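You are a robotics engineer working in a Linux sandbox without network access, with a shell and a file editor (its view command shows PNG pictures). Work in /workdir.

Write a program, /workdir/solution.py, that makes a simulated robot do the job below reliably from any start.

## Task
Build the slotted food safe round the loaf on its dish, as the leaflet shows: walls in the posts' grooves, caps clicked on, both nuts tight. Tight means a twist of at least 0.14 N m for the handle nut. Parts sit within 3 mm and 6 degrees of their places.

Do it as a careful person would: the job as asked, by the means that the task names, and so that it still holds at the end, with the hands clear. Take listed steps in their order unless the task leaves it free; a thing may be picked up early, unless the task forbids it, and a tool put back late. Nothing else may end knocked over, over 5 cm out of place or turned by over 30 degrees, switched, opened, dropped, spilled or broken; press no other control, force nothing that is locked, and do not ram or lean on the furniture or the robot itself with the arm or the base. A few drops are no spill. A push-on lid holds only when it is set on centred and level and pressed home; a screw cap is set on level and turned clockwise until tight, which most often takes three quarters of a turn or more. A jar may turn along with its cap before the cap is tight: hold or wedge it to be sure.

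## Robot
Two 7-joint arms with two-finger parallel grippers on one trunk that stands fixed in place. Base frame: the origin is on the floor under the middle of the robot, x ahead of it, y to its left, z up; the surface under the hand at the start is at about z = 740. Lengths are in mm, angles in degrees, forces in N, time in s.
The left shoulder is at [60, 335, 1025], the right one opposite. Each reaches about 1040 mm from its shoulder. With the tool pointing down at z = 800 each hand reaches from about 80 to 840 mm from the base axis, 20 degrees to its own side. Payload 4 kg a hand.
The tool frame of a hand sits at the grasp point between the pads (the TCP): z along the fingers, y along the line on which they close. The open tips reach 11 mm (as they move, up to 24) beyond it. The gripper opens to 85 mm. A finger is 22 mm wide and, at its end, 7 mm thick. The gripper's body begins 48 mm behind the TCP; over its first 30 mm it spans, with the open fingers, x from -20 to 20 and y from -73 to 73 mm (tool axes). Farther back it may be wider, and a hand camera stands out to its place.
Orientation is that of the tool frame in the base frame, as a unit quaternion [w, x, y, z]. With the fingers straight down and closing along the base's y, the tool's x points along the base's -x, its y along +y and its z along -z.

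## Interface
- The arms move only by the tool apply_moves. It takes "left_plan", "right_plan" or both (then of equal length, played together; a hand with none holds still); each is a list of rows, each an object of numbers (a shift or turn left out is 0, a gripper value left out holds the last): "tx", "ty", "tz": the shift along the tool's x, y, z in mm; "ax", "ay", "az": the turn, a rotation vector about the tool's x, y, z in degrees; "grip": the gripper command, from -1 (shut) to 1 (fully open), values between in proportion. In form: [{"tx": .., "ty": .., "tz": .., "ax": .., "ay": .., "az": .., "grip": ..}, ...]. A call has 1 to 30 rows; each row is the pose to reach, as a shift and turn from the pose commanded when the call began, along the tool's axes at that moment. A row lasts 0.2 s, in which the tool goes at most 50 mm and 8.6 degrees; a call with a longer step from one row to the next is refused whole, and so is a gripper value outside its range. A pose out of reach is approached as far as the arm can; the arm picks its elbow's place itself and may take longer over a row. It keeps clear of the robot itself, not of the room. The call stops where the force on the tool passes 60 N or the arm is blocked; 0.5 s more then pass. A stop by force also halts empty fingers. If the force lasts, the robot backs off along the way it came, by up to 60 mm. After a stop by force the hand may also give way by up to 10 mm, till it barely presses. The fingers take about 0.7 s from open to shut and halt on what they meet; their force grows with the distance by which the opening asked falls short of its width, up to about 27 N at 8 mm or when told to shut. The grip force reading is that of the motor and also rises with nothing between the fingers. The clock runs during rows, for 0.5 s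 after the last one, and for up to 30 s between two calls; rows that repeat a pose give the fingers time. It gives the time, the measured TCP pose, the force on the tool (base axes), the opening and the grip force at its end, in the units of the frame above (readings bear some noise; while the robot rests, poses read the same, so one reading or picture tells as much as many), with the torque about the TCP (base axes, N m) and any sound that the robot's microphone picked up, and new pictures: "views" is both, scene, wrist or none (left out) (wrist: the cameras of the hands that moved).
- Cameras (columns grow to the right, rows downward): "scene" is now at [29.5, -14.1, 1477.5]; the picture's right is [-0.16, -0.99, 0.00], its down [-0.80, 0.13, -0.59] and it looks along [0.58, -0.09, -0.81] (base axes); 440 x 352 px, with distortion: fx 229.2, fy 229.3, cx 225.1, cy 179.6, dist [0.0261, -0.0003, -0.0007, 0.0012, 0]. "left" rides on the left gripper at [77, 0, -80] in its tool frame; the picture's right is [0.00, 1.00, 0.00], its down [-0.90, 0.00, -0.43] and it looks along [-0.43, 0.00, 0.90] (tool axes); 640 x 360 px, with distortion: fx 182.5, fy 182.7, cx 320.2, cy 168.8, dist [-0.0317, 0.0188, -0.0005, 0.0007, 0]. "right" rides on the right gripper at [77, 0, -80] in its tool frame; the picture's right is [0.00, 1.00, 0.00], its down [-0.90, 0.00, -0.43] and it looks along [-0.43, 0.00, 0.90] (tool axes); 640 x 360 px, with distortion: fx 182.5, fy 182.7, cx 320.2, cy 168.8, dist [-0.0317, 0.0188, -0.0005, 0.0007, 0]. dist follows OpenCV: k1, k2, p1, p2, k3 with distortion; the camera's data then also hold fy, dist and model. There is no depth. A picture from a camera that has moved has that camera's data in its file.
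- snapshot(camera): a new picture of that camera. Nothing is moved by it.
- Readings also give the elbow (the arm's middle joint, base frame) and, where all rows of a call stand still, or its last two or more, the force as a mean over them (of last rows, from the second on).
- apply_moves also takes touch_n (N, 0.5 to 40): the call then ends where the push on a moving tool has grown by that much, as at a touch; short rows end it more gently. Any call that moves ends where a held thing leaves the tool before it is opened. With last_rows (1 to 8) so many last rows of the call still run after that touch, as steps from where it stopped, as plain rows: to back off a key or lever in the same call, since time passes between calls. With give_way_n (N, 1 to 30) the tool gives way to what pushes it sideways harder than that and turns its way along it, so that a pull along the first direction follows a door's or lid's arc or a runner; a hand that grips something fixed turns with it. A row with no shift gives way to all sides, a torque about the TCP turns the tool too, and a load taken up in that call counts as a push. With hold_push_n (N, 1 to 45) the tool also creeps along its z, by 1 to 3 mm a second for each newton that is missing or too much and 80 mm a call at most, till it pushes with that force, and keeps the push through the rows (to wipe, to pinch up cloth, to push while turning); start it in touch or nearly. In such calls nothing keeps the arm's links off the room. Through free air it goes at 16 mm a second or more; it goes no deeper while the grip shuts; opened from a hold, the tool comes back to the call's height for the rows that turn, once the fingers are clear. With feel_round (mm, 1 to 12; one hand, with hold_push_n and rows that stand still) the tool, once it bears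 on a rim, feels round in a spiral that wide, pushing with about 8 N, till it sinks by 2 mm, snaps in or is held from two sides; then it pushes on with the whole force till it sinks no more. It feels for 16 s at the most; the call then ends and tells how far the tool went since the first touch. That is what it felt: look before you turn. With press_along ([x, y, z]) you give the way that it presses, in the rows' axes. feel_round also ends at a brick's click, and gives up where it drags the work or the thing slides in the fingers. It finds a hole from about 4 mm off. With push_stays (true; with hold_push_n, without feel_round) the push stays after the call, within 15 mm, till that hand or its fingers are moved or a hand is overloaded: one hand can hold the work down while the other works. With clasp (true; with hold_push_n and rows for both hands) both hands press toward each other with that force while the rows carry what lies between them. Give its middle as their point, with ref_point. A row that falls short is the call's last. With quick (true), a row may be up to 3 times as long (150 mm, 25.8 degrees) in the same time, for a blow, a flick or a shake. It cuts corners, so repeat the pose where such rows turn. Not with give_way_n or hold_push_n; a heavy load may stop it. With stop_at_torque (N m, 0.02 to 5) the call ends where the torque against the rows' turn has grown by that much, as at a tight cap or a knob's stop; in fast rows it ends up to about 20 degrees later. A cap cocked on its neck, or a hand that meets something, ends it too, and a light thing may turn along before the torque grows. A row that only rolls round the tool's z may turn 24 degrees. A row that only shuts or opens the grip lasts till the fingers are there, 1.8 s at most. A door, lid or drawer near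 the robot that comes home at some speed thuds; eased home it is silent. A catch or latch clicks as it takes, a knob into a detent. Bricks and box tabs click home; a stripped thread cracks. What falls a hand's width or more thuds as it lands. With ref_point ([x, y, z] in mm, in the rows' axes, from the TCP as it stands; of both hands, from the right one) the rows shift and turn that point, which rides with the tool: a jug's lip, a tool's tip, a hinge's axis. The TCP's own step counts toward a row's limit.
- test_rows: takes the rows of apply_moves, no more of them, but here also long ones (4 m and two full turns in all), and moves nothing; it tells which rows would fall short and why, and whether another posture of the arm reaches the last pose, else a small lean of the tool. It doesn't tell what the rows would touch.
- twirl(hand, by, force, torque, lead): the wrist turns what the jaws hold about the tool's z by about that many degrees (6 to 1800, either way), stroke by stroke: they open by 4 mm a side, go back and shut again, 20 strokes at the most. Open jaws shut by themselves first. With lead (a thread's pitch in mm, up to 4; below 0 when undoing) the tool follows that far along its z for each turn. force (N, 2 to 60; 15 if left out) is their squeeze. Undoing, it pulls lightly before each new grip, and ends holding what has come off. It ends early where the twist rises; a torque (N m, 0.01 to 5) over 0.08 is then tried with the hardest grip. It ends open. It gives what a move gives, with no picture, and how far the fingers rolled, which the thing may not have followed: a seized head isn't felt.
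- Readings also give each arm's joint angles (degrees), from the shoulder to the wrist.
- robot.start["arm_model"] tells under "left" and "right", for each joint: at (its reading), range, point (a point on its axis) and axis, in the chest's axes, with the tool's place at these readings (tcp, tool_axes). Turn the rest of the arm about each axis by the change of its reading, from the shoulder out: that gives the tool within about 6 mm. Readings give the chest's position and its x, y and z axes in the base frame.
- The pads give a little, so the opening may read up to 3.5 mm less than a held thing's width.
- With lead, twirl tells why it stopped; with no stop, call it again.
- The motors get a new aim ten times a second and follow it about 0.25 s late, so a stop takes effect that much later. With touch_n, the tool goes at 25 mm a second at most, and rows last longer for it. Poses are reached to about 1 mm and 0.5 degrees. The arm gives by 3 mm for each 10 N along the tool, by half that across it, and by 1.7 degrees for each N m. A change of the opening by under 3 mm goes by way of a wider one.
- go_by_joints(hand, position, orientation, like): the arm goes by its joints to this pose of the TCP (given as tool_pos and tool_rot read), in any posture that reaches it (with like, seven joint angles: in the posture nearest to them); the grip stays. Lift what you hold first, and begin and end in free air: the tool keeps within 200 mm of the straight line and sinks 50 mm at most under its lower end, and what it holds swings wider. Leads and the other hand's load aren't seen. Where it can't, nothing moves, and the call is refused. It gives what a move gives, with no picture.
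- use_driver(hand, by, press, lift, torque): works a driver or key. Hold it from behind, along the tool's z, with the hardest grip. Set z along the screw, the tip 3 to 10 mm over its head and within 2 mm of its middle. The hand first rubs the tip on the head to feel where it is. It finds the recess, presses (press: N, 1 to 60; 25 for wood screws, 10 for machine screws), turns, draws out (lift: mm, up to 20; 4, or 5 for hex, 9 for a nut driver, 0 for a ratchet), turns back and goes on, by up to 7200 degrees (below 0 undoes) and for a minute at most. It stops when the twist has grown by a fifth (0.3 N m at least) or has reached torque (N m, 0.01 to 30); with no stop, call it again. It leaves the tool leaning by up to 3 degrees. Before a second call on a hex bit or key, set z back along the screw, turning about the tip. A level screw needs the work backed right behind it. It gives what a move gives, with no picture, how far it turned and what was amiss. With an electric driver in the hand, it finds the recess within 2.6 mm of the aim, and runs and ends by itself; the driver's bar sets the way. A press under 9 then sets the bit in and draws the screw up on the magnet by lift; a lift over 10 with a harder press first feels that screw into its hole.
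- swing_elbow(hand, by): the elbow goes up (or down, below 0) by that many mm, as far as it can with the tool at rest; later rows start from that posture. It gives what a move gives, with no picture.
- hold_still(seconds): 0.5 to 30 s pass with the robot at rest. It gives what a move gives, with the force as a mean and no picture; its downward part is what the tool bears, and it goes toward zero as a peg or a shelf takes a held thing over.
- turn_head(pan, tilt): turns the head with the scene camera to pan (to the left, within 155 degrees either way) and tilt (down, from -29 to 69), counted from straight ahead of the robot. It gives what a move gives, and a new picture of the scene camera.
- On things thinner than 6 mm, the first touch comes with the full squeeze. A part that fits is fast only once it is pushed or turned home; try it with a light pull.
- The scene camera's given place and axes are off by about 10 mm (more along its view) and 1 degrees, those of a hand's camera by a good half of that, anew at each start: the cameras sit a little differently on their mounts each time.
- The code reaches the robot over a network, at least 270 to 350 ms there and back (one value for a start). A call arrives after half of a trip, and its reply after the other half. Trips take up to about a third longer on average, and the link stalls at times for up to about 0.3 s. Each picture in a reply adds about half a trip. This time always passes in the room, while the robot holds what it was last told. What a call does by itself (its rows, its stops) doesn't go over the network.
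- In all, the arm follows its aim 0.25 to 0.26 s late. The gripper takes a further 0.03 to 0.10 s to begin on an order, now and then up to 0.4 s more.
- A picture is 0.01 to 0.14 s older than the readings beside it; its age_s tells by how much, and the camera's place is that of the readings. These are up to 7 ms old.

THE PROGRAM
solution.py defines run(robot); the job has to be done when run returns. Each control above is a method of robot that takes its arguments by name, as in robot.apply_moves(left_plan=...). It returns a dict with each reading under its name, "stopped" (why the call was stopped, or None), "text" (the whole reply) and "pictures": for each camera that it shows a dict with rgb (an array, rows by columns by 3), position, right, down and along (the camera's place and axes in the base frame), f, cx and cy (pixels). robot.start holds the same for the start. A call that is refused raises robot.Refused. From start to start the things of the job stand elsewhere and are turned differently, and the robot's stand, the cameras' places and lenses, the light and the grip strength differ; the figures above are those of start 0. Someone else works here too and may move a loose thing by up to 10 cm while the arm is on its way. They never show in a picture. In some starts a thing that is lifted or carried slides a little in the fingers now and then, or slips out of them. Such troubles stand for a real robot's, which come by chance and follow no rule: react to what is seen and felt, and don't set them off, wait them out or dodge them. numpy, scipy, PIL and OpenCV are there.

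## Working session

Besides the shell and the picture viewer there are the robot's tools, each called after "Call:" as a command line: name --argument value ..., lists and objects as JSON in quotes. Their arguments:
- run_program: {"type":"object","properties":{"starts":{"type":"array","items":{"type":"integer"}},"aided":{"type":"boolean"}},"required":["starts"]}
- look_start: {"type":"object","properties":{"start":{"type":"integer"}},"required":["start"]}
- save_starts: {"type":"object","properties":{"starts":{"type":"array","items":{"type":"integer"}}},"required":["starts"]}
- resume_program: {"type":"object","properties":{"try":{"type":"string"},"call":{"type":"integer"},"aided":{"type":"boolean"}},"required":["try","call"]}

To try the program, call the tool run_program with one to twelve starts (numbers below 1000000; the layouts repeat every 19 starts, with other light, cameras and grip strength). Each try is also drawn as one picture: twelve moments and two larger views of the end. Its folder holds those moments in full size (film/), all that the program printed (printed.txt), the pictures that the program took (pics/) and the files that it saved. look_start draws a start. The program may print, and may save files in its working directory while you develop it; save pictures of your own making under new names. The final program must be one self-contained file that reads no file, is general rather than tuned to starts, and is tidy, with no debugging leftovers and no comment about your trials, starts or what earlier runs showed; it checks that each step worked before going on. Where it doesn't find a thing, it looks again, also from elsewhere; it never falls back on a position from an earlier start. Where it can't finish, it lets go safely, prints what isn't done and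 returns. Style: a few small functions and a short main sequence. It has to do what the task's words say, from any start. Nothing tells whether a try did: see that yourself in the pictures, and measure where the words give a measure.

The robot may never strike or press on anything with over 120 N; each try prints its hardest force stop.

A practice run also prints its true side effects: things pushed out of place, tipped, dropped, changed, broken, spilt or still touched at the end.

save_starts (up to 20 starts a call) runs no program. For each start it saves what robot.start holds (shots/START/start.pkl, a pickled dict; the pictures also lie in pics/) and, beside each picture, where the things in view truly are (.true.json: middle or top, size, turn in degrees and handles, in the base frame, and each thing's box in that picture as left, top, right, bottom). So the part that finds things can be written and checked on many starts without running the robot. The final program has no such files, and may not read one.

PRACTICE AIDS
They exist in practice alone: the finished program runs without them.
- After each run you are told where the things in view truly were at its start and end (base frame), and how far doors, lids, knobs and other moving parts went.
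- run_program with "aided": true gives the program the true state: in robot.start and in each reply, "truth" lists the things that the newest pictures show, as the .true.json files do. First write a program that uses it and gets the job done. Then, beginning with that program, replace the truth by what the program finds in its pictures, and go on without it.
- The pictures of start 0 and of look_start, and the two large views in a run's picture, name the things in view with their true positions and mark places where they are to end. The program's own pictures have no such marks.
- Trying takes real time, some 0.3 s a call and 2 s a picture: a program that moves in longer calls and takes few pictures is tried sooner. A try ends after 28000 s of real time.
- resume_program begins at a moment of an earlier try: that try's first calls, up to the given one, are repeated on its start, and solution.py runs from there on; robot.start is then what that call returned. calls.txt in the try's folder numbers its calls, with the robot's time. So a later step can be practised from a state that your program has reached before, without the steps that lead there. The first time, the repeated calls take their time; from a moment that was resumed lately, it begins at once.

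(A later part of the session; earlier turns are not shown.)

```bash
cd /workdir && cat dev/e_arm.py && cat dev/harness.py && cat build.py
```

```text
# ---------------------------------------------------------------- the arms

UPPER, FORE, WRIST, FAR, NEAR = 420.8, 314.3, 309.0, 722.0, 265.0
HIGH = 1030.0


@cache
def hand_points(opening):
    """Points on the skin of the hand, its camera and the wrist, in the tool frame."""
    return np.vstack([block(low, high, 8 if high[2] > -15 else 13) for low, high in hand(opening).boxes]
                     + [block((50, -25, -110), (105, 25, -62), 13)] + [ring(46, -z, corners=12) for z in range(75, 360, 25)])


def line(a, b, step=45.0, turn=8.0):
    """Poses from a to b, one a row."""
    rest = turn_of(inv(a) @ b)
    rows = int(max(1, np.ceil(norm(b[:3, 3] - a[:3, 3]) / step), np.ceil(norm(rest) / turn)))
    return [moved(a @ pose(turn=rest * f), (b - a)[:3, 3] * f) for f in np.arange(1, rows + 1) / rows]


def thinned(poses, step, turn):
    """As few of the poses as keep each row within these limits."""
    kept = poses[:1]
    for T, after in zip(poses[1:], poses[2:]):
        ahead = as_row(inv(kept[-1]) @ after)
        if norm(ahead[:3]) > step or norm(ahead[3:]) > turn:
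            kept.append(T)
    return kept + poses[-1:]


class Arm:
    def __init__(self, cell, side):
        start = cell.robot.start
        self.cell, self.side, self.sign = cell, side, 1 if side == 'left' else -1
        self.shoulder = np.add(start['chest position'], start['arm_model'][side]['point'][1])
        self.home = pointing_down((330, 600 * self.sign, HIGH), 100 * self.sign)
        self.camera, self.bias = Camera(), np.zeros(3)
        self.aim = self.tool        # the pose last commanded, which the tool misses anew with each move
        self.held, self.in_hand, self.width, self.clicked = None, None, 0.0, False

    def read(self, name):
        return np.array(self.cell.state[f'{self.side}_{name}'], float)

    @property
    def tool(self):
        T = pose(self.read('tool_pos') + self.bias)
        T[:3, :3] = Rotation.from_quat(np.roll(self.read('tool_rot'), -1)).as_matrix()
        return T

    @property
    def opening(self):
        return float(self.read('opening'))

    @property
    def parked(self):
        return gap(self.tool, self.home) < 30

    def stretch(self, T):
        """From the shoulder to the wrist."""
        return T[..., :3, 3] - WRIST * T[..., :3, 2] - self.shoulder

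    def wrist(self, T):
        """With the elbow up: how far the wrist is swivelled and bent, and its roll, which cannot pass 0."""
        v, y, z = self.stretch(T), T[..., :3, 1], T[..., :3, 2]
        span, side = np.linalg.norm(v, axis=-1, keepdims=True), np.cross(UP, v)
        side /= np.linalg.norm(side, axis=-1, keepdims=True)
        dip = np.arccos(np.clip((FORE ** 2 + span ** 2 - UPPER ** 2) / (2 * FORE * span), -1, 1))
        forearm = v * np.cos(dip) + np.cross(side, v) * np.sin(dip)
        axis = np.cross(forearm, z)
        return between(axis, side), between(forearm, z), np.degrees(np.arctan2((np.cross(y, axis) * z).sum(-1), (axis * y).sum(-1))) % 360

    def twist(self, T):
        """The tool's yaw, counted so that it runs without a jump over the range of the last joint."""
        v = self.stretch(T)
        return np.degrees(np.arctan2(v[..., 1], v[..., 0])) + self.wrist(T)[2]

    def strain(self, T):
        """0 for an easy pose, 1 at the limit of what the arm can do."""
        span, (swivel, bend, roll) = np.linalg.norm(self.stretch(T), axis=-1), self.wrist(T)
        return np.maximum(0, 1 + np.max([(span - FAR) / 70, (NEAR - span) / 50, (swivel - 85) / 30, (bend - 110) / 10, (25 - bend) / 20,
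                                         (abs(roll - 180) - 158) / 25], 0))

    def within_reach(self, T):
        """The pose, shifted level toward or away from the shoulder as far as needed."""
        v = self.stretch(T)
        low, high = np.sqrt(np.maximum(np.square([NEAR, FAR]) - v[2] ** 2, 0))
        return moved(T, np.r_[v[:2] * (np.clip(norm(v[:2]), low, high) / norm(v[:2]) - 1), 0])

    def rows(self, steps, opening=None, **options):
        """One call, with its rows given as steps in the tool frame. Tells whether it was stopped."""
        rows = np.array([as_row(T) for T in steps])
        grip = {} if opening is None else {'grip': float(np.clip(opening / 42.6 - 1, -1, 1))}
        plan = [dict(zip(('tx', 'ty', 'tz', 'ax', 'ay', 'az'), row.tolist()), **grip) for row in rows]
        self.cell.state = self.cell.robot.apply_moves(**{f'{self.side}_plan': plan}, **options)
        short = self.reckon(rows, 'hold_push_n' in options)
        self.clicked = 'snap' in str(self.cell.state.get('heard')) or self.clicked
        if self.held and (self.opening < self.width - 2.5 or 'left the tool' in str(self.cell.state['stopped'])):
            part, self.held = self.held, None
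            self.cell.lose(part, self.tool[:3, 3])
            raise Trouble(f'the {part.kind.name} slipped out of the fingers')
        return bool(self.cell.state['stopped']) or short

    def reckon(self, rows, pushed):
        """Works out which pose is commanded after a call. Tells whether the arm fell short."""
        way = np.linspace(np.r_[np.zeros((1, 6)), rows[:-1]], rows, 50).reshape(-1, 6)
        misses = np.linalg.norm(way - as_row(inv(self.aim) @ self.tool), axis=1)
        last = misses.argmin() if self.cell.state['stopped'] and not pushed else -1
        self.aim = self.aim @ pose(way[last, :3], way[last, 3:])
        if pushed:
            self.aim = moved(self.aim, (self.tool - self.aim)[:3, 3])
        elif misses[last] > 9 or 'now the measured one' in str(self.cell.state['stopped']):
            self.aim = self.tool
        return misses[last] > 9 and not pushed

    def jaws(self, opening):
        self.rows([np.eye(4)], opening)

    def follow(self, poses, opening=None, **options):
        """Goes through poses of the base frame. Tells whether it was stopped."""
        while poses:
            steps = list(itertools.takewhile(lambda T: norm(turn_of(T)) < 165, inv(self.aim) @ np.array(poses[:30])))
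            lead = line(np.eye(4), steps[0], 49)[:-1]
            steps = (lead + steps)[:30]
            poses = poses[len(steps) - len(lead):]
            if self.rows(steps, opening, **options):
                return True
        return False

    def go(self, goal, step=20.0, opening=None, **options):
        """Goes straight to the goal. Tells whether it was stopped."""
        return self.follow(line(self.aim, goal, step), opening, **options)

    def back_off(self, distance, opening):
        """Opens the fingers and draws them away."""
        self.follow([self.aim] + line(self.aim, withdrawn(self.aim, distance), 15), opening)

    def look(self):
        shot = Shot(self.cell.robot.snapshot(camera=self.side)['pictures'][self.side], self.camera)
        shift = 0.2 * (shot.tool - self.tool)[:3, 3]
        self.bias, self.aim = self.bias + shift, moved(self.aim, shift)
        if self.held:
            self.held.at = shot.tool @ self.in_hand
        shot.things = [Part(part.kind, part.at, part.fitted) for part in self.cell.parts] + [Part(hand(round(self.opening)), shot.tool)]
        return shot

    def skin(self, opening):
        """Points on the hand and on what it holds, in the tool frame."""
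        points = hand_points(round(opening))
        return np.r_[points, carry(self.in_hand, self.held.kind.skin)] if self.held else points

    def sweep(self, a, b):
        """Poses from a to b, on which the tool keeps toward the upright and the wrist does not roll past its stop."""
        f = np.linspace(0, 1, 120)[:, None]
        z = a[:3, 2] + (b - a)[:3, 2] * f - UP * 2 * f * (1 - f) * norm((b - a)[:3, 2])
        y = np.cross(z, (1, 0, 0))
        y, z = (v / np.linalg.norm(v, axis=1, keepdims=True) for v in (y, z))
        poses = np.tile(np.eye(4), (len(f), 1, 1))
        poses[:, :3] = np.stack([np.cross(y, z), y, z, a[:3, 3] + (b - a)[:3, 3] * f], -1)
        rolls = self.wrist(poses)[2] - np.linspace(self.wrist(a)[2], self.wrist(b)[2], len(f))
        return [T @ pose(turn=(0, 0, roll)) for T, roll in zip(poses, rolls)]

    def route(self, goal, opening, turn):
        """Up, across and down to the goal, as low as leaves room all the way across."""
        start, skin, best = self.aim, self.skin(max(opening or 0, self.opening)), None
        sweep = self.sweep(start, goal)
        checks, rows = thinned(sweep, 15, 8), thinned(sweep, 42, turn - 0.5)
        ends = min(self.cell.room([T], skin) for T in (start, goal))

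        def aloft(poses):
            lifted = [raised(T, height - T[2, 3]) for T in poses]
            return [T if np.allclose(T, start) or np.allclose(T, goal) else self.within_reach(T) for T in lifted]

        for height in max(start[2, 3], goal[2, 3]) + np.arange(0, 300, 20):
            across = aloft(checks)
            a, b = across[0], across[-1]
            room = min(self.cell.room(across, skin), self.cell.room(line(start, a, 15) + line(b, goal, 15), skin) + 30 - ends)
            if best is None or room > best[0] + 1:
                best = room, [start] + aloft(rows) + [b, goal, goal]
            if room >= 25:
                break
        return [T for a, b in zip(best[1], best[1][1:]) for T in line(a, b, 48, turn)]

    def is_at(self, goal, within):
        return norm(as_row(inv(self.tool) @ goal)) < within

    def proceed(self, goal, opening=None):
        """Goes by the route, an empty hand turning faster. Tells whether it got there."""
        return not self.follow(self.route(goal, opening, 8 if self.held else 15), opening, quick=not self.held) and self.is_at(goal, 8)

    def travel(self, goal, opening=None):
        self.cell.other(self).park()
        if self.is_at(goal, 4) and abs(self.opening - (opening or self.opening)) < 2:
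            return
        if not self.proceed(goal, opening) and (self.cell.state['stopped'] or not self.unwind(goal).proceed(goal, opening)):
            raise Trouble(f'the {self.side} hand did not get through: {self.cell.state["stopped"]}')

    def lookouts(self, hover, opening):
        """Upright poses at about that place to look down from: the most alike first, then others well apart in their twist."""
        poses = []
        for turn in range(0, 360, 20):
            T = self.within_reach(pointing_down(hover[:3, 3], yaw_of(hover) + turn))
            while self.cell.room([T], hand_points(round(opening))) < 15:
                T = self.within_reach(raised(T, 15))
            poses.append(T)
        aim = 0.9 * self.twist(hover) + 0.1 * self.twist(self.tool)
        chosen = []
        for T in sorted(poses, key=lambda T: abs(self.twist(T) - aim)):
            if self.strain(T) < 1.01 and all(abs(self.twist(T) - self.twist(other)) > 70 for other in chosen):
                chosen.append(T)
        return chosen

    def look_from(self, T, opening):
        self.travel(T, opening)
        return self.look()

    def park(self):
        if not self.parked:
            self.proceed(self.home) or self.unwind(self.home)

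    def by_joints(self, goal, like):
        """Goes to the goal by the joints, in the posture nearest to those angles, if it can."""
        with contextlib.suppress(self.cell.robot.Refused):
            self.cell.state = self.cell.robot.go_by_joints(hand=self.side, position=(goal[:3, 3] - self.bias).tolist(), like=like,
                                                           orientation=np.roll(Rotation.from_matrix(goal[:3, :3]).as_quat(), 1).tolist())
            self.aim = goal

    def settle(self):
        """In free air, before fine work: makes sure that the reckoning has not drifted."""
        if norm(as_row(inv(self.aim) @ self.tool) * (1, 1, 1, 3, 3, 3)) > 1.8:
            self.by_joints(self.aim, self.read('joint angles').tolist())

    def unwind(self, goal):
        """Rises, and goes by the joints to high above the goal, into the posture with the elbow up."""
        height = HIGH + (self.held.kind.size[2] if self.held else 0)
        if self.aim[2, 3] < height - 30:
            self.go(self.within_reach(raised(self.aim, height - self.aim[2, 3])), 45)
        over = self.within_reach(raised(goal, max(height - goal[2, 3], 0)))
        bearing = np.degrees(np.arctan2(*self.stretch(over)[1::-1]))
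        self.by_joints(over, [-self.sign * bearing, 15, -10, 90, 0, 70, self.sign * (180 - self.wrist(over)[2])])
        return self



# ================================================================ development harness
import pickle, base64, time, traceback
np.set_printoptions(precision=2, suppress=True, linewidth=200)
KINDS = {k.name: k for k in [BASE, LEAFLET, PLANK, ROD, *STANDS.values(), *KIT]}
LOG = []
def log(*a):
    LOG.append(' '.join(f'{x:.2f}' if isinstance(x, float) else str(x) for x in a))
def vec(T): return np.r_[T[:3, 3], turn_of(T)]
class Spy:
    def __init__(s, robot, n=0): s.r, s.n, s.pics, s.cell, s.truth = robot, n, [], None, []
    def __getattr__(s, name):
        f = getattr(s.r, name)
        if not callable(f) or name == 'Refused': return f
        def g(**k):
            r = f(**k); s.n += 1
            if r.get('time_s', 0) - s.r.start['time_s'] > LIMIT[1]: raise RuntimeError('too long')
            if name == 'snapshot':
                log(f'#{s.n} look', k['camera']); s.truth = r.get('truth') or []
                pic = r['pictures'][k['camera']]
                s.pics.append((s.n, k['camera'], {**pic, 'rgb': cv2.imencode('.webp', pic['rgb'], [cv2.IMWRITE_WEBP_QUALITY, 101])[1], 'opening': r.get(k['camera'] + '_opening')}, r.get('truth'), dump(s.cell) if s.cell else None))
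                return r
            side = k.get('hand') or ('left' if 'left_plan' in k else 'right')
            o = {a: b for a, b in k.items() if not a.endswith('_plan') and a not in ('quick', 'hand', 'position', 'orientation', 'like')}
            rows = k.get(side + '_plan')
            if side + '_tool_pos' in r:
                log(f'#{s.n} t{r["time_s"]:.0f}', name[:5], side[0], len(rows) if rows else '', o or '', np.array(r[side + '_tool_pos']), 'F', np.array(r[side + '_force']),
                    'M', np.array(r[side + '_wrist_torque']), 'op', r[side + '_opening'], r[side + '_grasp_force'], (r['stopped'] or '').replace('the force on the tool changed by as much as was asked; the commanded pose now lies on the row\'s line, as far along as the tool got', 'TOUCH'),
                    *[f'{a}={r[a]}' for a in r if a not in STD and not a.startswith(('left', 'right', 'stopped'))])
            if name not in ('apply_moves', 'go_by_joints') or 'feel_round' in k: log('   TEXT', ' | '.join(l for l in r['text'].split('\n') if not l.startswith(('left_', 'right_', 'chest', 'head', 'time_s'))))
            return r
        return g
STD = {'stopped', 'text', 'time_s', 'chest position', 'chest axes', 'head pan, tilt', 'pictures', 'truth'}
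_fit = fit
def fit(shots, kind, T, *a, **k):
    F = _fit(shots, kind, T, *a, **k); R = F.at
    if len(shots) < 4 and not QUIET and kind.name not in ('board',): log('   fit', kind.name, 'share', F.share, F.shown, 'shift', (R - T)[:3, 3].round(1), 'turn', turn_of(R @ inv(T)).round(1), 'at', R[:3, 3].round(1), 'yaw', yaw_of(R))
    return F
QUIET = []
_tumbled = fit_tumbled
def fit_tumbled(shots, kind, T):
    QUIET.append(1); F = _tumbled(shots, kind, T); QUIET.pop()
    log('   tumbled', kind.name, 'share', F.share, F.shown, 'mid', kind.middle(F.at).round(1), 'was', kind.middle(T).round(1), 'tilt', float(tilt_of(F.at)), 'yaw', yaw_of(F.at))
    return F
def plain(cell, v):
    if isinstance(v, Part): return ('part', cell.parts.index(v)) if v in cell.parts else ('newpart', {**v.__dict__, 'kind': v.kind.name})
    if isinstance(v, Camera): return ('camera', dict(v.__dict__))
    if isinstance(v, list) and v and isinstance(v[0], tuple): return ('lost', [(k.name, p) for k, p in v])
    return ('v', v)
def dump(cell):
    return pickle.dumps(dict(parts=[{**p.__dict__, 'kind': p.kind.name} for p in cell.parts], n=cell.robot.n,
        cell={a: plain(cell, b) for a, b in cell.__dict__.items() if a not in ('robot', 'state', 'arms', 'parts')},
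        arms=[{a: plain(cell, b) for a, b in arm.__dict__.items() if a != 'cell'} for arm in cell.arms]))
def restore(robot, blob):
    d = pickle.loads(blob); cell = Cell.__new__(Cell); cell.robot, cell.state = robot, robot.start
    mk = lambda p: Part(**{**p, 'kind': KINDS[p['kind']]})
    cell.parts = [mk(p) for p in d['parts']]
    def un(t):
        if t[0] == 'part': return cell.parts[t[1]]
        if t[0] == 'newpart': return mk(t[1])
        if t[0] == 'camera':
            c = Camera(); c.__dict__.update(t[1]); return c
        if t[0] == 'lost': return [(KINDS[k], p) for k, p in t[1]]
        return t[1]
    cell.__dict__.update({a: un(b) for a, b in d['cell'].items()})
    cell.arms = []
    for a in d['arms']:
        arm = Arm.__new__(Arm); arm.cell = cell; arm.__dict__.update({x: un(y) for x, y in a.items()}); cell.arms.append(arm)
        arm.__dict__.setdefault('clicked', False)
        if 'aim' not in a and robot.start: arm.aim = arm.tool
    robot.n = d['n']
    return cell
CKS = {}
def ck(cell, tag):
    CKS[cell.robot.n] = (tag, dump(cell)); log('== CK', cell.robot.n, tag, f'wall {time.time() - T0:.0f} cpu {time.process_time():.0f}')
NAMES={'wall':'slotted wall','post':'corner post','roof':'slotted roof','dish':'cake dish','loaf':'carrot cake loaf','handle':'bow handle','cap':'rod cap','nut':'handle nut','base':'food safe base'}
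def versus(truth, kind, T):
    mid = carry(T, UP * {'base': 55, 'roof': 11}.get(kind.name, kind.size[2] / 2))
    c = sorted([t for t in truth or [] if t['name'] == NAMES[kind.name] and norm(mid - t['centre']) < 25], key=lambda t: norm(mid - t['centre']))
    return np.r_[mid - c[0]['centre'], wrap(yaw_of(T) - c[0]['yaw'], kind.period) if kind.period else 0, tilt_of(T), c[0]['tilt']].round(1) if c else None
def vs(cell, *parts):
    if cell.robot.truth: log('   VS', *[f'{p.kind.name} {versus(cell.robot.truth, p.kind, p.at)}' for p in parts], 'base', versus(cell.robot.truth, BASE, cell.base))
def spy_on(name, before=None, after=None):
    f = globals()[name]
    def g(*a, **k):
        if before: before(*a)
        try: r = f(*a, **k)
        except Trouble as e:
            if not getattr(e, 'told', 0): log('!! TROUBLE in', name, e); e.told = 1
            raise
        if after: after(r, *a)
        return r
    globals()[name] = g
def anchor(cell):
    for arm in cell.arms:
        if not arm.parked and ANCHOR:
            arm.by_joints(arm.tool, arm.read('joint angles').tolist())
ANCHOR = False
spy_on('sight', lambda c, m: log('SIGHT', m.part.kind.name, m.arm and m.arm.side, float(m.cost), m.part.at[:3, 3].round(1)), lambda r, c, m: vs(c, m.part))
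spy_on('take', lambda c, m: log('TAKE', m.part.kind.name, m.arm.side, float(m.cost), 'grip', float(m.grip.cost), m.start[:3, 3].round(1), 'tilt', float(tilt_of(m.start)), 'lean', 180 - tilt_of(m.start @ m.grip.tool), '->', '' if m.final else 'PASS' if m.onward else 'STOP', vec(inv(c.base) @ m.goal).round(0), 'lean', 180 - tilt_of(m.goal @ m.grip.tool)))
spy_on('aim', None, lambda r, c, arm, *a: (vs(c, Part(arm.held.kind, Shot0[0].tool @ arm.in_hand)), log('   off', (arm.tool - r)[:2, 3])))
spy_on('seat', None, lambda r, arm, goal, entry: log('HEIGHT', float(r), 'off', (arm.tool - goal)[:2, 3]))
spy_on('click', None, lambda r, arm: log('CLICK', r))
spy_on('put', None, lambda r, c, m: vs(c, m.part))
spy_on('set_down', lambda m, at: log('SET_DOWN', at[:3, 3].round(1)))
spy_on('bring', None, lambda r, c, k: (anchor(c), ck(c, k.name)))
for _n in ('centre', 'square', 'tighten'): spy_on(_n, lambda c, p, _n=_n: log(_n.upper(), vec(inv(c.base) @ p.at).round(0)), lambda r, c, p, _n=_n: (vs(c, p), anchor(c), ck(c, _n)))
FINISH = {LOAF: centre, POST: square, NUT: tighten}
spy_on('hand_over', lambda m: log('HAND_OVER', vec(m.goal).round()))
_discover = Cell.discover
def discover(c, kind, shots, *a):
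    QUIET.append(1); t = time.process_time(); r = _discover(c, kind, shots, *a); QUIET.pop(); p = c.parts[-1]
    log('DISCOVER', kind.name, len(shots), f'cpu {time.process_time() - t:.0f}', *((kind.middle(p.at).round(1), 'tilt', float(tilt_of(p.at)), 'yaw', yaw_of(p.at)) if r else ['nothing']))
    if r: vs(c, p)
    return r
Cell.discover = discover
TROUBLES, LIMIT = [], [4, 2200]
def lg(c):
    log('LET_GO'); TROUBLES.append(1)
    if len(TROUBLES) >= LIMIT[0]: raise RuntimeError('enough troubles')
spy_on('let_go', lg)
_reckon = Arm.reckon
def reckon(self, *a):
    was = self.aim @ pose(a[0][-1, :3], a[0][-1, 3:])
    short = _reckon(self, *a); i = max(i for i in range(len(LOG) - 3, len(LOG)) if i >= 0 and LOG[i][0] == '#')
    LOG[i] += f' e {(self.tool - (was if a[1] else self.aim))[:3, 3].round(1)} {norm(turn_of(inv(self.aim) @ self.tool)):.1f}'
    j = self.read('joint angles')
    if short or abs(j[2]) > 75 or abs(j[4]) > 95 or j[5] < 0: LOG[i] += f' JOINTS {j.round()} model {np.round(self.wrist(self.tool))} short {short}'
    return short
Arm.reckon = reckon
Shot0 = [None]
_look = Arm.look
def look(self):
    Shot0[0] = _look(self); return Shot0[0]
Arm.look = look
_run, _Cell = run, Cell
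def experiment(cell):
    global Cell
    Cell = lambda robot: cell
    _run(cell.robot)
def run(robot):
    global T0
    T0 = time.time(); spy = Spy(robot)
    cell = restore(spy, base64.b64decode(CK)) if CK else Cell(spy)
    spy.cell = cell
    try: experiment(cell)
    except Exception as e:
        log(traceback.format_exc()); print('EXC', repr(e))
    finally:
        ck(cell, 'end')
        open('log.txt', 'w').write('\n'.join(LOG) + '\n'); pickle.dump(CKS, open('ck.pkl', 'wb')); pickle.dump(spy.pics, open('pics.pkl', 'wb'))
import sys,glob,pickle,base64
# build.py EXPERIMENT [RUN CALL]
src=''.join(open(f).read() for f in sorted(glob.glob('/workdir/dev/[a-h]_*.py')))
if sys.argv[1]!='final':
    ck=None
    if len(sys.argv)>2:
        tag,blob=pickle.load(open(f'/workdir/runs/{sys.argv[2]}/ck.pkl','rb'))[int(sys.argv[3])]; ck=base64.b64encode(blob).decode(); print('from',tag)
    src+=open('/workdir/dev/harness.py').read()+f'CK = {ck!r}\n'
    x=open(f'/workdir/dev/{sys.argv[1]}.py').read()
    src+=(open('/workdir/dev/known.txt').read() if 'skip_survey' in x else '')+x
compile(src,'s','exec'); open('/workdir/solution.py','w').write(src)
```

```bash
cd /workdir && cat dev/a_geom.py dev/b_shapes.py dev/f_cell.py
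```

```text
"""Builds the slotted food safe round the loaf, in the order of the leaflet."""
import contextlib
import itertools
from dataclasses import dataclass, replace
from functools import cache, cached_property

import cv2
import numpy as np
from scipy.optimize import least_squares, linear_sum_assignment
from scipy.spatial.distance import cdist
from scipy.spatial.transform import Rotation

UP = np.array([0.0, 0.0, 1.0])


class Trouble(Exception):
    """A step did not work out."""


# ---------------------------------------------------------------- poses (4 x 4 matrices; mm and degrees)

def pose(shift=(0, 0, 0), turn=(0, 0, 0)):
    T = np.eye(4)
    T[:3, :3] = Rotation.from_rotvec(np.radians(np.asarray(turn, float))).as_matrix()
    T[:3, 3] = shift
    return T


def flat(point, yaw=0.0):
    return pose(point, (0, 0, yaw))


def inv(T):
    return np.linalg.inv(T)


def carry(T, points):
    return np.asarray(points, float) @ T[:3, :3].T + T[:3, 3]


def turn_of(T):
    return np.degrees(Rotation.from_matrix(T[:3, :3]).as_rotvec())


def as_row(T):
    return np.r_[T[:3, 3], turn_of(T)]


def yaw_of(T):
    return float(np.degrees(np.arctan2(T[1, 0], T[0, 0])))


def tilt_of(T):
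    return between(T[:3, 2], UP)


def wrap(angle, period=360.0):
    return (angle + period / 2) % period - period / 2


def norm(v):
    return float(np.linalg.norm(v))


def between(a, b):
    return np.degrees(np.arctan2(np.linalg.norm(np.cross(a, b), axis=-1), (a * b).sum(-1)))


def gap(A, B):
    """Level distance between two poses."""
    return norm((A - B)[:2, 3])


def moved(T, shift):
    return pose(shift) @ T


def raised(T, height):
    return moved(T, height * UP)


def withdrawn(T, distance):
    """The tool pose, moved as steeply upward as it can go with something between the open fingers."""
    way = UP - T[:3, 1] * T[2, 1]
    return moved(T, way / norm(way) * distance)


def turned(T, turn, point):
    """The pose, turned about a point by a rotation vector of the base frame."""
    return pose(point, turn) @ moved(T, -np.asarray(point, float))


def pointing_down(point, yaw=0.0, lean=0.0):
    """Tool pose; at yaw 0 the camera is on the robot's side, and a lean above 0 lowers it."""
    return flat(point, yaw) @ pose(turn=(0, 180 - lean, 0))


# ---------------------------------------------------------------- the parts (origin in the middle of the underside)

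def ring(radius, z, x=0.0, y=0.0, corners=24):
    a = np.linspace(0, 2 * np.pi, corners, endpoint=False)
    return np.c_[x + radius * np.cos(a), y + radius * np.sin(a), np.full(corners, float(z))]


def slab(length, width, levels, radius=0.0, x=0.0):
    """Corners of a block with rounded upright edges."""
    a = np.radians(np.linspace(0, 90, 5 if radius else 1))
    arc = np.c_[length / 2 - radius + radius * np.cos(a), width / 2 - radius + radius * np.sin(a)]
    return np.array([(x + sx * u, sy * v, z) for u, v in arc for sx in (1, -1) for sy in (1, -1) for z in levels])


def block(low, high, step):
    """Points on the faces of a box."""
    axes = [np.linspace(a, b, max(2, int(np.ceil((b - a) / step)) + 1)) for a, b in zip(low, high)]
    points = np.stack(np.meshgrid(*axes, indexing='ij'), -1).reshape(-1, 3)
    return points[(np.isclose(points, low) | np.isclose(points, high)).any(1)]


def box(length, width, low, high, x=0.0, y=0.0):
    return np.array([(x - length / 2, y - width / 2, low), (x + length / 2, y + width / 2, high)])


@dataclass(eq=False)
class Kind:
    """A sort of part."""
    name: str
    boxes: list                     # the room that it takes
    colour: str = ''
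    period: float = 180             # the turn after which it looks the same
    pieces: list = ()               # convex pieces that make its outline
    holes: list = ()
    sockets: list = ()              # blind holes, which look black
    patches: list = ()              # level patches that give it away: colour, height, length, width, free rim
    marks: list = ()                # dark places that tell its quarter turns apart
    loose: tuple = ()               # how far a rough find may be off, along and about its axes
    tumbles: tuple = ()             # the tilts at which a small round part may lie
    flip: tuple = ()                # the turn after which it looks the same upside down

    @cached_property
    def size(self):
        return np.ptp(np.vstack(self.boxes), axis=0)

    @cached_property
    def skin(self):
        return np.vstack([block(low, high, 12) for low, high in self.boxes] if self.period else self.pieces)

    @cached_property
    def twins(self):
        """The turns that leave it looking the same."""
        turns = [flat((0, 0, 0), yaw) for yaw in np.arange(0, 360, self.period or 15)]
        return np.array(turns + [pose(UP * self.size[2], self.flip) @ T for T in turns if self.flip])

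    def middle(self, T):
        return carry(T, UP * self.size[2] / 2)

    def centred(self, T):
        """The pose at which the part has its middle at T."""
        return T @ pose(-UP * self.size[2] / 2)

    def resting(self, T, level):
        """The pose, raised or lowered till the part just touches that level."""
        return raised(T, level - carry(T, self.skin)[:, 2].min())


@dataclass(eq=False)
class Part:
    kind: Kind
    at: np.ndarray
    fitted: bool = False
    finished: bool = False

    @property
    def top(self):
        return self.kind.middle(self.at)[2] + np.abs(self.at[2, :3]) @ self.kind.size / 2

    @property
    def fallen(self):
        return tilt_of(self.at) > 15

    def distance(self, points, within=15.0):
        """How far the nearest of the points is from the part, if within so much; below 0 inside it."""
        local = carry(inv(self.at), points)
        corners = np.vstack(self.kind.boxes)
        local = local[(np.abs(local - (corners.min(0) + corners.max(0)) / 2) < self.kind.size / 2 + within).all(1)]
        if not len(local):
            return within
        over = np.array([np.maximum(low - local, local - high) for low, high in self.kind.boxes])
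        return (np.linalg.norm(np.maximum(over, 0), axis=-1) + np.minimum(over.max(-1), 0)).min()

    def hides(self, eye, points):
        """Which of the points lie behind the part."""
        eye, points = carry(inv(self.at), eye), carry(inv(self.at), points)
        t = (np.array(self.kind.boxes)[:, :, None] + np.array([-0.7, 0.7])[:, None, None] - eye) / (points - eye + 1e-9)
        enter, leave = t.min(1).max(-1), t.max(1).min(-1)
        return ((enter < leave) & (leave > 0) & (enter < 0.985)).any(0)


TABLE, BOARD = 740.0, 750.0
PITCH, PLATE, ROD_TOP, ROOF_TOP, STUD, STUD_TOP = 75.0, 12.0, 110.0, 101.0, 62.0, 22.0
CORNERS = [(PITCH, PITCH), (-PITCH, PITCH), (-PITCH, -PITCH), (PITCH, -PITCH)]

PADS = Kind('pads', [], 'dark',
            pieces=[np.r_[slab(22, 6.5, (-26.1, 8.3)), slab(15.8, 6.5, (11.4,))] + (0, y, 0) for y in (-45.95, 45.95)])
ROD = Kind('rod', [box(6, 6, 0, ROD_TOP)])
STANDS = {'wall': Kind('rack', [box(120, 20, 0, 25)]), 'post': Kind('pin', [box(4, 4, 0, 35)])}
PLANK = Kind('board', [box(880, 380, 0, 10)], 'wood', pieces=[slab(880, 380, (0, 10))],
             patches=[('wood', 0, 880, 380, 15)], loose=(15, 15, 0, 0, 0, 2))
BASE = Kind('base', [box(180, 180, 0, PLATE)], 'green', loose=(20, 20, 0, 0, 0, 10), patches=[('green', PLATE, 180, 180, 15)],
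            pieces=[slab(179, 179, (10.8,))],
            marks=[p for s in (-1, 1) for u in range(-16, 17, 4) for p in ((61 * s, u, 13), (u, 45 * s, 13))])
LEAFLET = Kind('leaflet', [box(420, 6, 0, 297)], 'white', 360, [block((-210, -1, 0), (210, 1, 297), 30)],
               patches=[('white', -5, 420, 24, 20)], loose=(15, 10, 0, 1, 0, 2))
DISH = Kind('dish', [box(116, 84, 0, 16)], 'white', patches=[('white', 12, 116, 84, 12)], loose=(8, 8, 3, 1, 1, 6),
            pieces=[np.r_[slab(114, 82, (11,), 9), slab(116, 84, (14, 15), 9.5), slab(113, 81, (16.3,), 8)]])
CRUST = np.r_[slab(95, 51.7, (34.5,), 5.5), slab(88, 44.5, (40,), 5.5)]
LOAF = Kind('loaf', [box(96, 52, 0, 40)], 'brown', patches=[('brown', 30, 96, 52, 20)], loose=(8, 8, 4, 3, 3, 10),
            pieces=[np.r_[slab(95, 51, (1,), 4), CRUST], CRUST])
POST = Kind('post', [box(20, 20, 0, 85)], 'green', 360, [slab(20, 20, (0, 85), 1.5), slab(20, 20, (85,), 1.5)], loose=(6, 6, 1, 0, 0, 20),
            patches=[('green', 40, 18, 18, 15), ('green', 78, 18, 18, 15)], marks=[(8, 0, 85), (0, 8, 85)], flip=(127.28, 127.28, 0))
WALL = Kind('wall', [box(137, 3, 0, 84)], 'white', pieces=[np.r_[slab(137, 3, (3, 81)), slab(131, 3, (0, 84))]],
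            patches=[('rim', 83, 134, 4, 6)], loose=(5, 3, 0, 3, 0, 3), flip=(180, 0, 0))
ROOF = Kind('roof', [box(180, 180, 0, 4), box(36, 14, 4, 16)] + [box(6, 6, 4, STUD_TOP, x) for x in (-STUD, STUD)], 'white',
            pieces=[slab(179.8, 179.8, (0, 4), 8)], loose=(6, 6, 1, 0.5, 0.5, 4),
            holes=[ring(3.85, 4, x, y) for x, y in CORNERS], patches=[('white', 3, 180, 180, 12)],
            marks=[(x, y, 4) for x in (-14, 0, 14) for y in (-64, -47, -30, 30, 47, 64)])
CAP = Kind('cap', [box(17, 17, 0, 16)], 'green', 0, [np.r_[ring(8, 0), ring(8.5, 10.5), ring(8.5, 12.8), ring(4.8, 16)]],
           sockets=[ring(3.7, 0)], patches=[('green', 3, 12, 12, 20)], loose=(6, 6, 8, 0, 0, 0), tumbles=(45, 90, 135, 180))
HANDLE = Kind('handle', [box(50, 20, 0, 6, x) for x in (-48, 48)] + [box(74, 12, 39, 51)] + [box(12, 12, 6, 39, x) for x in (-31, 31)],
              'green', loose=(8, 6, 8, 2, 5, 5), holes=[ring(3.6, 6, x) for x in (-STUD, STUD)],
              pieces=[slab(50, 20, (0, 6), 4, x) for x in (-48, 48)]
              + [np.vstack([carry(pose((x, 0, 45), (0, 90, 0)), ring(5.8, 0)) for x in (-20, 20)])],
              patches=[('green', 0, 140, 16, 14), ('green', 40, 60, 9, 10)])
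NUT = Kind('nut', [box(21, 21, 0, 12)], 'yellow', 0, [np.r_[ring(10.4, 0), ring(10.4, 12)]],
           [ring(3, 0), ring(3, 12)], patches=[('yellow', 1, 16, 16, 20)], loose=(6, 6, 8, 0, 0, 0), tumbles=(40, 80), flip=(0, 180, 0))
KIT = {WALL: 4, POST: 4, ROOF: 1, DISH: 1, LOAF: 1, HANDLE: 1, CAP: 4, NUT: 2}

# how the tall parts look from above when they have fallen over, and the turns by which they fall
LYING = {WALL: (Kind('wall', [box(137, 84, 0, 3)], patches=[('white', 5, 130, 78, 12)]), [(90, 0, 0)]),
         POST: (Kind('post', [box(85, 20, 0, 20)], patches=[('green', 14, 80, 18, 15)]), [(0, 90, 0)]),
         HANDLE: (Kind('handle', [box(146, 51, 0, 20)], patches=[('green', 8, 110, 44, 12)]), [(95, 0, 0), (-95, 0, 0)])}


def tip(opening):
    """How far the fingertips reach beyond the TCP."""
    return float(np.sqrt(61.6 ** 2 - (min(opening, 85) / 2 - 4.8) ** 2) - 37.3)


@cache
def hand(opening):
    """The gripper, its camera and the wrist, in the tool frame."""
    w, e = opening / 2, tip(opening)
    finger = [(15.8, 0, 6.5, e - 3, e), (22, 0, 6.5, e - 38, e - 3), (16, 6.5, 12.5, e - 40, e - 11), (26, 0, 33, e - 62, e - 42)]
    return Kind('hand', [box(length, b - a, low, high, 0, side * (w + (a + b) / 2)) for length, a, b, low, high in finger for side in (-1, 1)]
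                + [box(40, 146, -80, -52)])

# ---------------------------------------------------------------- the work place

class Cell:
    """The robot and what it knows of the things on the table."""

    def __init__(self, robot):
        self.robot, self.state = robot, robot.start
        self.arms = [Arm(self, 'right'), Arm(self, 'left')]
        self.parts, self.board, self.base = [], None, None
        self.lost = []              # kind and last known place of parts that went missing
        self.spoilt = []            # tool poses at which a grip failed

    def other(self, arm):
        return self.arms[arm is self.arms[0]]

    def loose(self, kind):
        return [part for part in self.parts if part.kind is kind and not part.fitted]

    def fitted(self, kind):
        return [part for part in self.parts if part.kind is kind and part.fitted]

    def near(self, cloud, within, but=()):
        """The distances from the points to the things that may be within so much of them."""
        low, high, held = cloud.min(0), cloud.max(0), [arm.held for arm in self.arms]
        close = [part for part in self.parts if part not in but and part not in held
                 and norm(part.at[:3, 3] - np.clip(part.at[:3, 3], low, high)) < norm(part.kind.size * np.array([0.5, 0.5, 1])) + within]
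        return [part.distance(cloud[cloud[:, 2] < part.top + within], within) for part in close]

    def room(self, poses, points, but=()):
        """The least distance from points riding on these poses to anything that stands about."""
        cloud = np.concatenate([carry(T, points) for T in poses])
        return min([60.0, cloud[:, 2].min() - BOARD] + self.near(cloud, 60, but))

    def settled(self, kind, T):
        """The pose, right way up if either way will do, made level and laid on a surface where it nearly is."""
        T = max(T @ kind.twins, key=lambda twin: round(twin[2, 2], 1))
        axis = max([*T[:3, :3].T, *-T[:3, :3].T], key=lambda axis: axis[2])
        T = turned(T, np.degrees(np.cross(axis, UP)), kind.middle(T)) if between(axis, UP) < 2 else T
        poses = [kind.resting(T, level) for level in (TABLE, BOARD, BOARD + ROOF_TOP)]
        return next((rest for rest in poses if abs((rest - T)[2, 3]) < 2.5), T)

    def handiest(self, point):
        return min(self.arms, key=lambda arm: abs(norm((point - arm.shoulder)[:2]) - 450))

    def views(self, arm, centre):
        """Pictures of the arm's half of the table, from high and low and from opposite sides."""
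        stops = ((-200, 330, 1130, 30), (-200, 110, 1130, 15), (-80, 20, 1020, 15), (-10, 10, 1010, 100), (100, 130, 1130, 180), (100, 380, 1130, 180))
        poses = [pointing_down((centre[0] + x, centre[1] + y * arm.sign, z), yaw * arm.sign) @ pose(-HAND_CAMERA[:3, 3]) for x, y, z, yaw in stops]
        return [arm.look_from(arm.within_reach(T), 85) for T in poses]

    def views_over(self, point, height):
        arm = self.handiest(point)
        return [arm.look_from(T, 85) for T in arm.lookouts(pointing_down((*point[:2], height), yaw_of(arm.tool) + 180), 85)[:3]]

    def survey(self):
        rough = rough_base([Shot(picture, Camera()) for picture in self.state['pictures'].values()])
        for arm in self.arms[::-1]:
            arm.unwind(arm.home).park()
        self.take_stock(rough, [self.views(arm, rough[:2, 3]) for arm in self.arms])

    def take_stock(self, rough, series):
        shots = sum(series, [])
        bases = [gauge(own, rough) for own in series]
        self.base = quarter_turned(shots, BASE, fit(shots, BASE, bases[0], BASE.loose, (2, 1.5)).at)
        centre = self.base[:2, 3]
        self.parts = [Part(BASE, self.base, True)] + [Part(ROD, self.base @ flat((x, y, 0)), True) for x, y in CORNERS]
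        self.board, = [Part(PLANK, found.at) for found in detect(shots, PLANK, 1, Chart(centre, (400, 650), 5), self.parts)]
        self.parts += [Part(LEAFLET, found.at) for found in detect(shots, LEAFLET, 1, Chart(centre + (200, 0), (130, 550), 2), self.parts)]
        for kind, count in KIT.items():
            self.parts += [Part(kind, self.guess(kind, found.at)) for found in detect(shots, kind, count, self.whole_table(), self.parts)]
        self.parts += [Part(STANDS[part.kind.name], flat(part.at[:3, 3], yaw_of(part.at))) for part in self.parts if part.kind.name in STANDS]

    def whole_table(self):
        return Chart(self.board.at[:2, 3] + (50, 0), (320, 600), 2)

    def guess(self, kind, T):
        """The likely pose of a part that was seen from afar."""
        on_board = self.board.distance(np.array([[*T[:2, 3], BOARD - 5]])) < 0
        return kind.resting(T, BOARD if on_board else TABLE) if T[2, 3] < BOARD + 20 else T

    def lose(self, part, point):
        self.parts.remove(part)
        self.lost.append((part.kind, point))

    def seek(self, kind):
        """Looks for a part that is missing: where it was last, then all over the table."""
        shots = []
        for point in [point for what, point in self.lost if what is kind][-1:]:
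            shots = self.views_over(point, max(point[2], BOARD + 170))
            if self.discover(kind, shots, Chart(point, (300, 300), 2), 0.6):
                return
        self.discover(kind, shots + [shot for arm in self.arms for shot in self.views(arm, self.base[:2, 3])], self.whole_table(), 0.45)

    def discover(self, kind, shots, chart, share):
        """Takes note of a part that lies on the chart or on the safe, where none is known or was missed. Tells whether there is one."""
        safe = Chart(self.base[:2, 3], (85, 85), 2, BOARD + (ROOF_TOP if self.fitted(ROOF) else 50))
        alike = [part for part in self.parts if part.kind is LEAFLET or part.kind.colour == kind.colour and part.kind is not BASE]
        missed = [flat(point) for what, point in self.lost if what is kind]

        def possible(T):
            solid = [part for part in self.parts if part.fitted or part in alike]
            return sum(gap(T, other) < 12 for other in missed) < 3 and min(part.distance(carry(T, kind.skin)) for part in solid) > -4

        fits = [found for chart, known in ((chart, self.parts), (safe, alike))
                for found in [*detect(shots, kind, 3, chart, known), *detect_fallen(shots, kind, chart, known)]]
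        for found in sorted(fits, key=lambda found: -found.met / (found.shown + 40)):
            T = self.guess(kind, found.at) if kind.tumbles else self.settled(kind, found.at)
            if found.share > (0.3 if kind.tumbles else share) and possible(T):
                self.parts.append(Part(kind, T))
                return True
        return False

    def guide(self):
        """The part of the safe that is best seen from above, and the other parts that help to place it."""
        guide = (self.fitted(ROOF) + self.fitted(BASE))[0]
        return guide, [(part.kind, inv(guide.at) @ part.at) for part in self.fitted(POST) + self.fitted(WALL) if guide.kind is BASE]

    def track(self, shots):
        """Follows the safe, which slides easily. Tells whether it is about where it was."""
        guide, riders = self.guide()
        found = refit(shots, guide.kind, guide.at, (1, 1, 0, 0, 0, 0.4), CLOSE, riders=riders)
        if found.shown > 60 and found.share > 0.45:
            self.shift_safe(found.at @ inv(guide.at))
        return found.shown <= 60 or found.share > 0.45

    def find_safe(self):
        """Looks at the safe from several sides, and searches for it if it has been moved. Gives the pictures."""
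        shots = self.views_over(self.base[:3, 3], BOARD + 230)
        if not self.track(shots):
            guide, riders = self.guide()
            for shot in shots:
                shot.things = [thing for thing in shot.things if not thing.fitted]
            starts = [moved(guide.at, (x, y, 0)) for x in range(-90, 91, 30) for y in range(-90, 91, 30)]
            found = max((fit(shots, guide.kind, T, (20, 20, 0, 0, 0, 10), WIDE, riders=riders[:4]) for T in starts), key=lambda found: found.score)
            self.shift_safe(found.at @ inv(guide.at))
        return shots

    def shift_safe(self, shift):
        self.base = shift @ self.base
        for part in self.parts:
            if part.fitted:
                part.at = shift @ part.at
```

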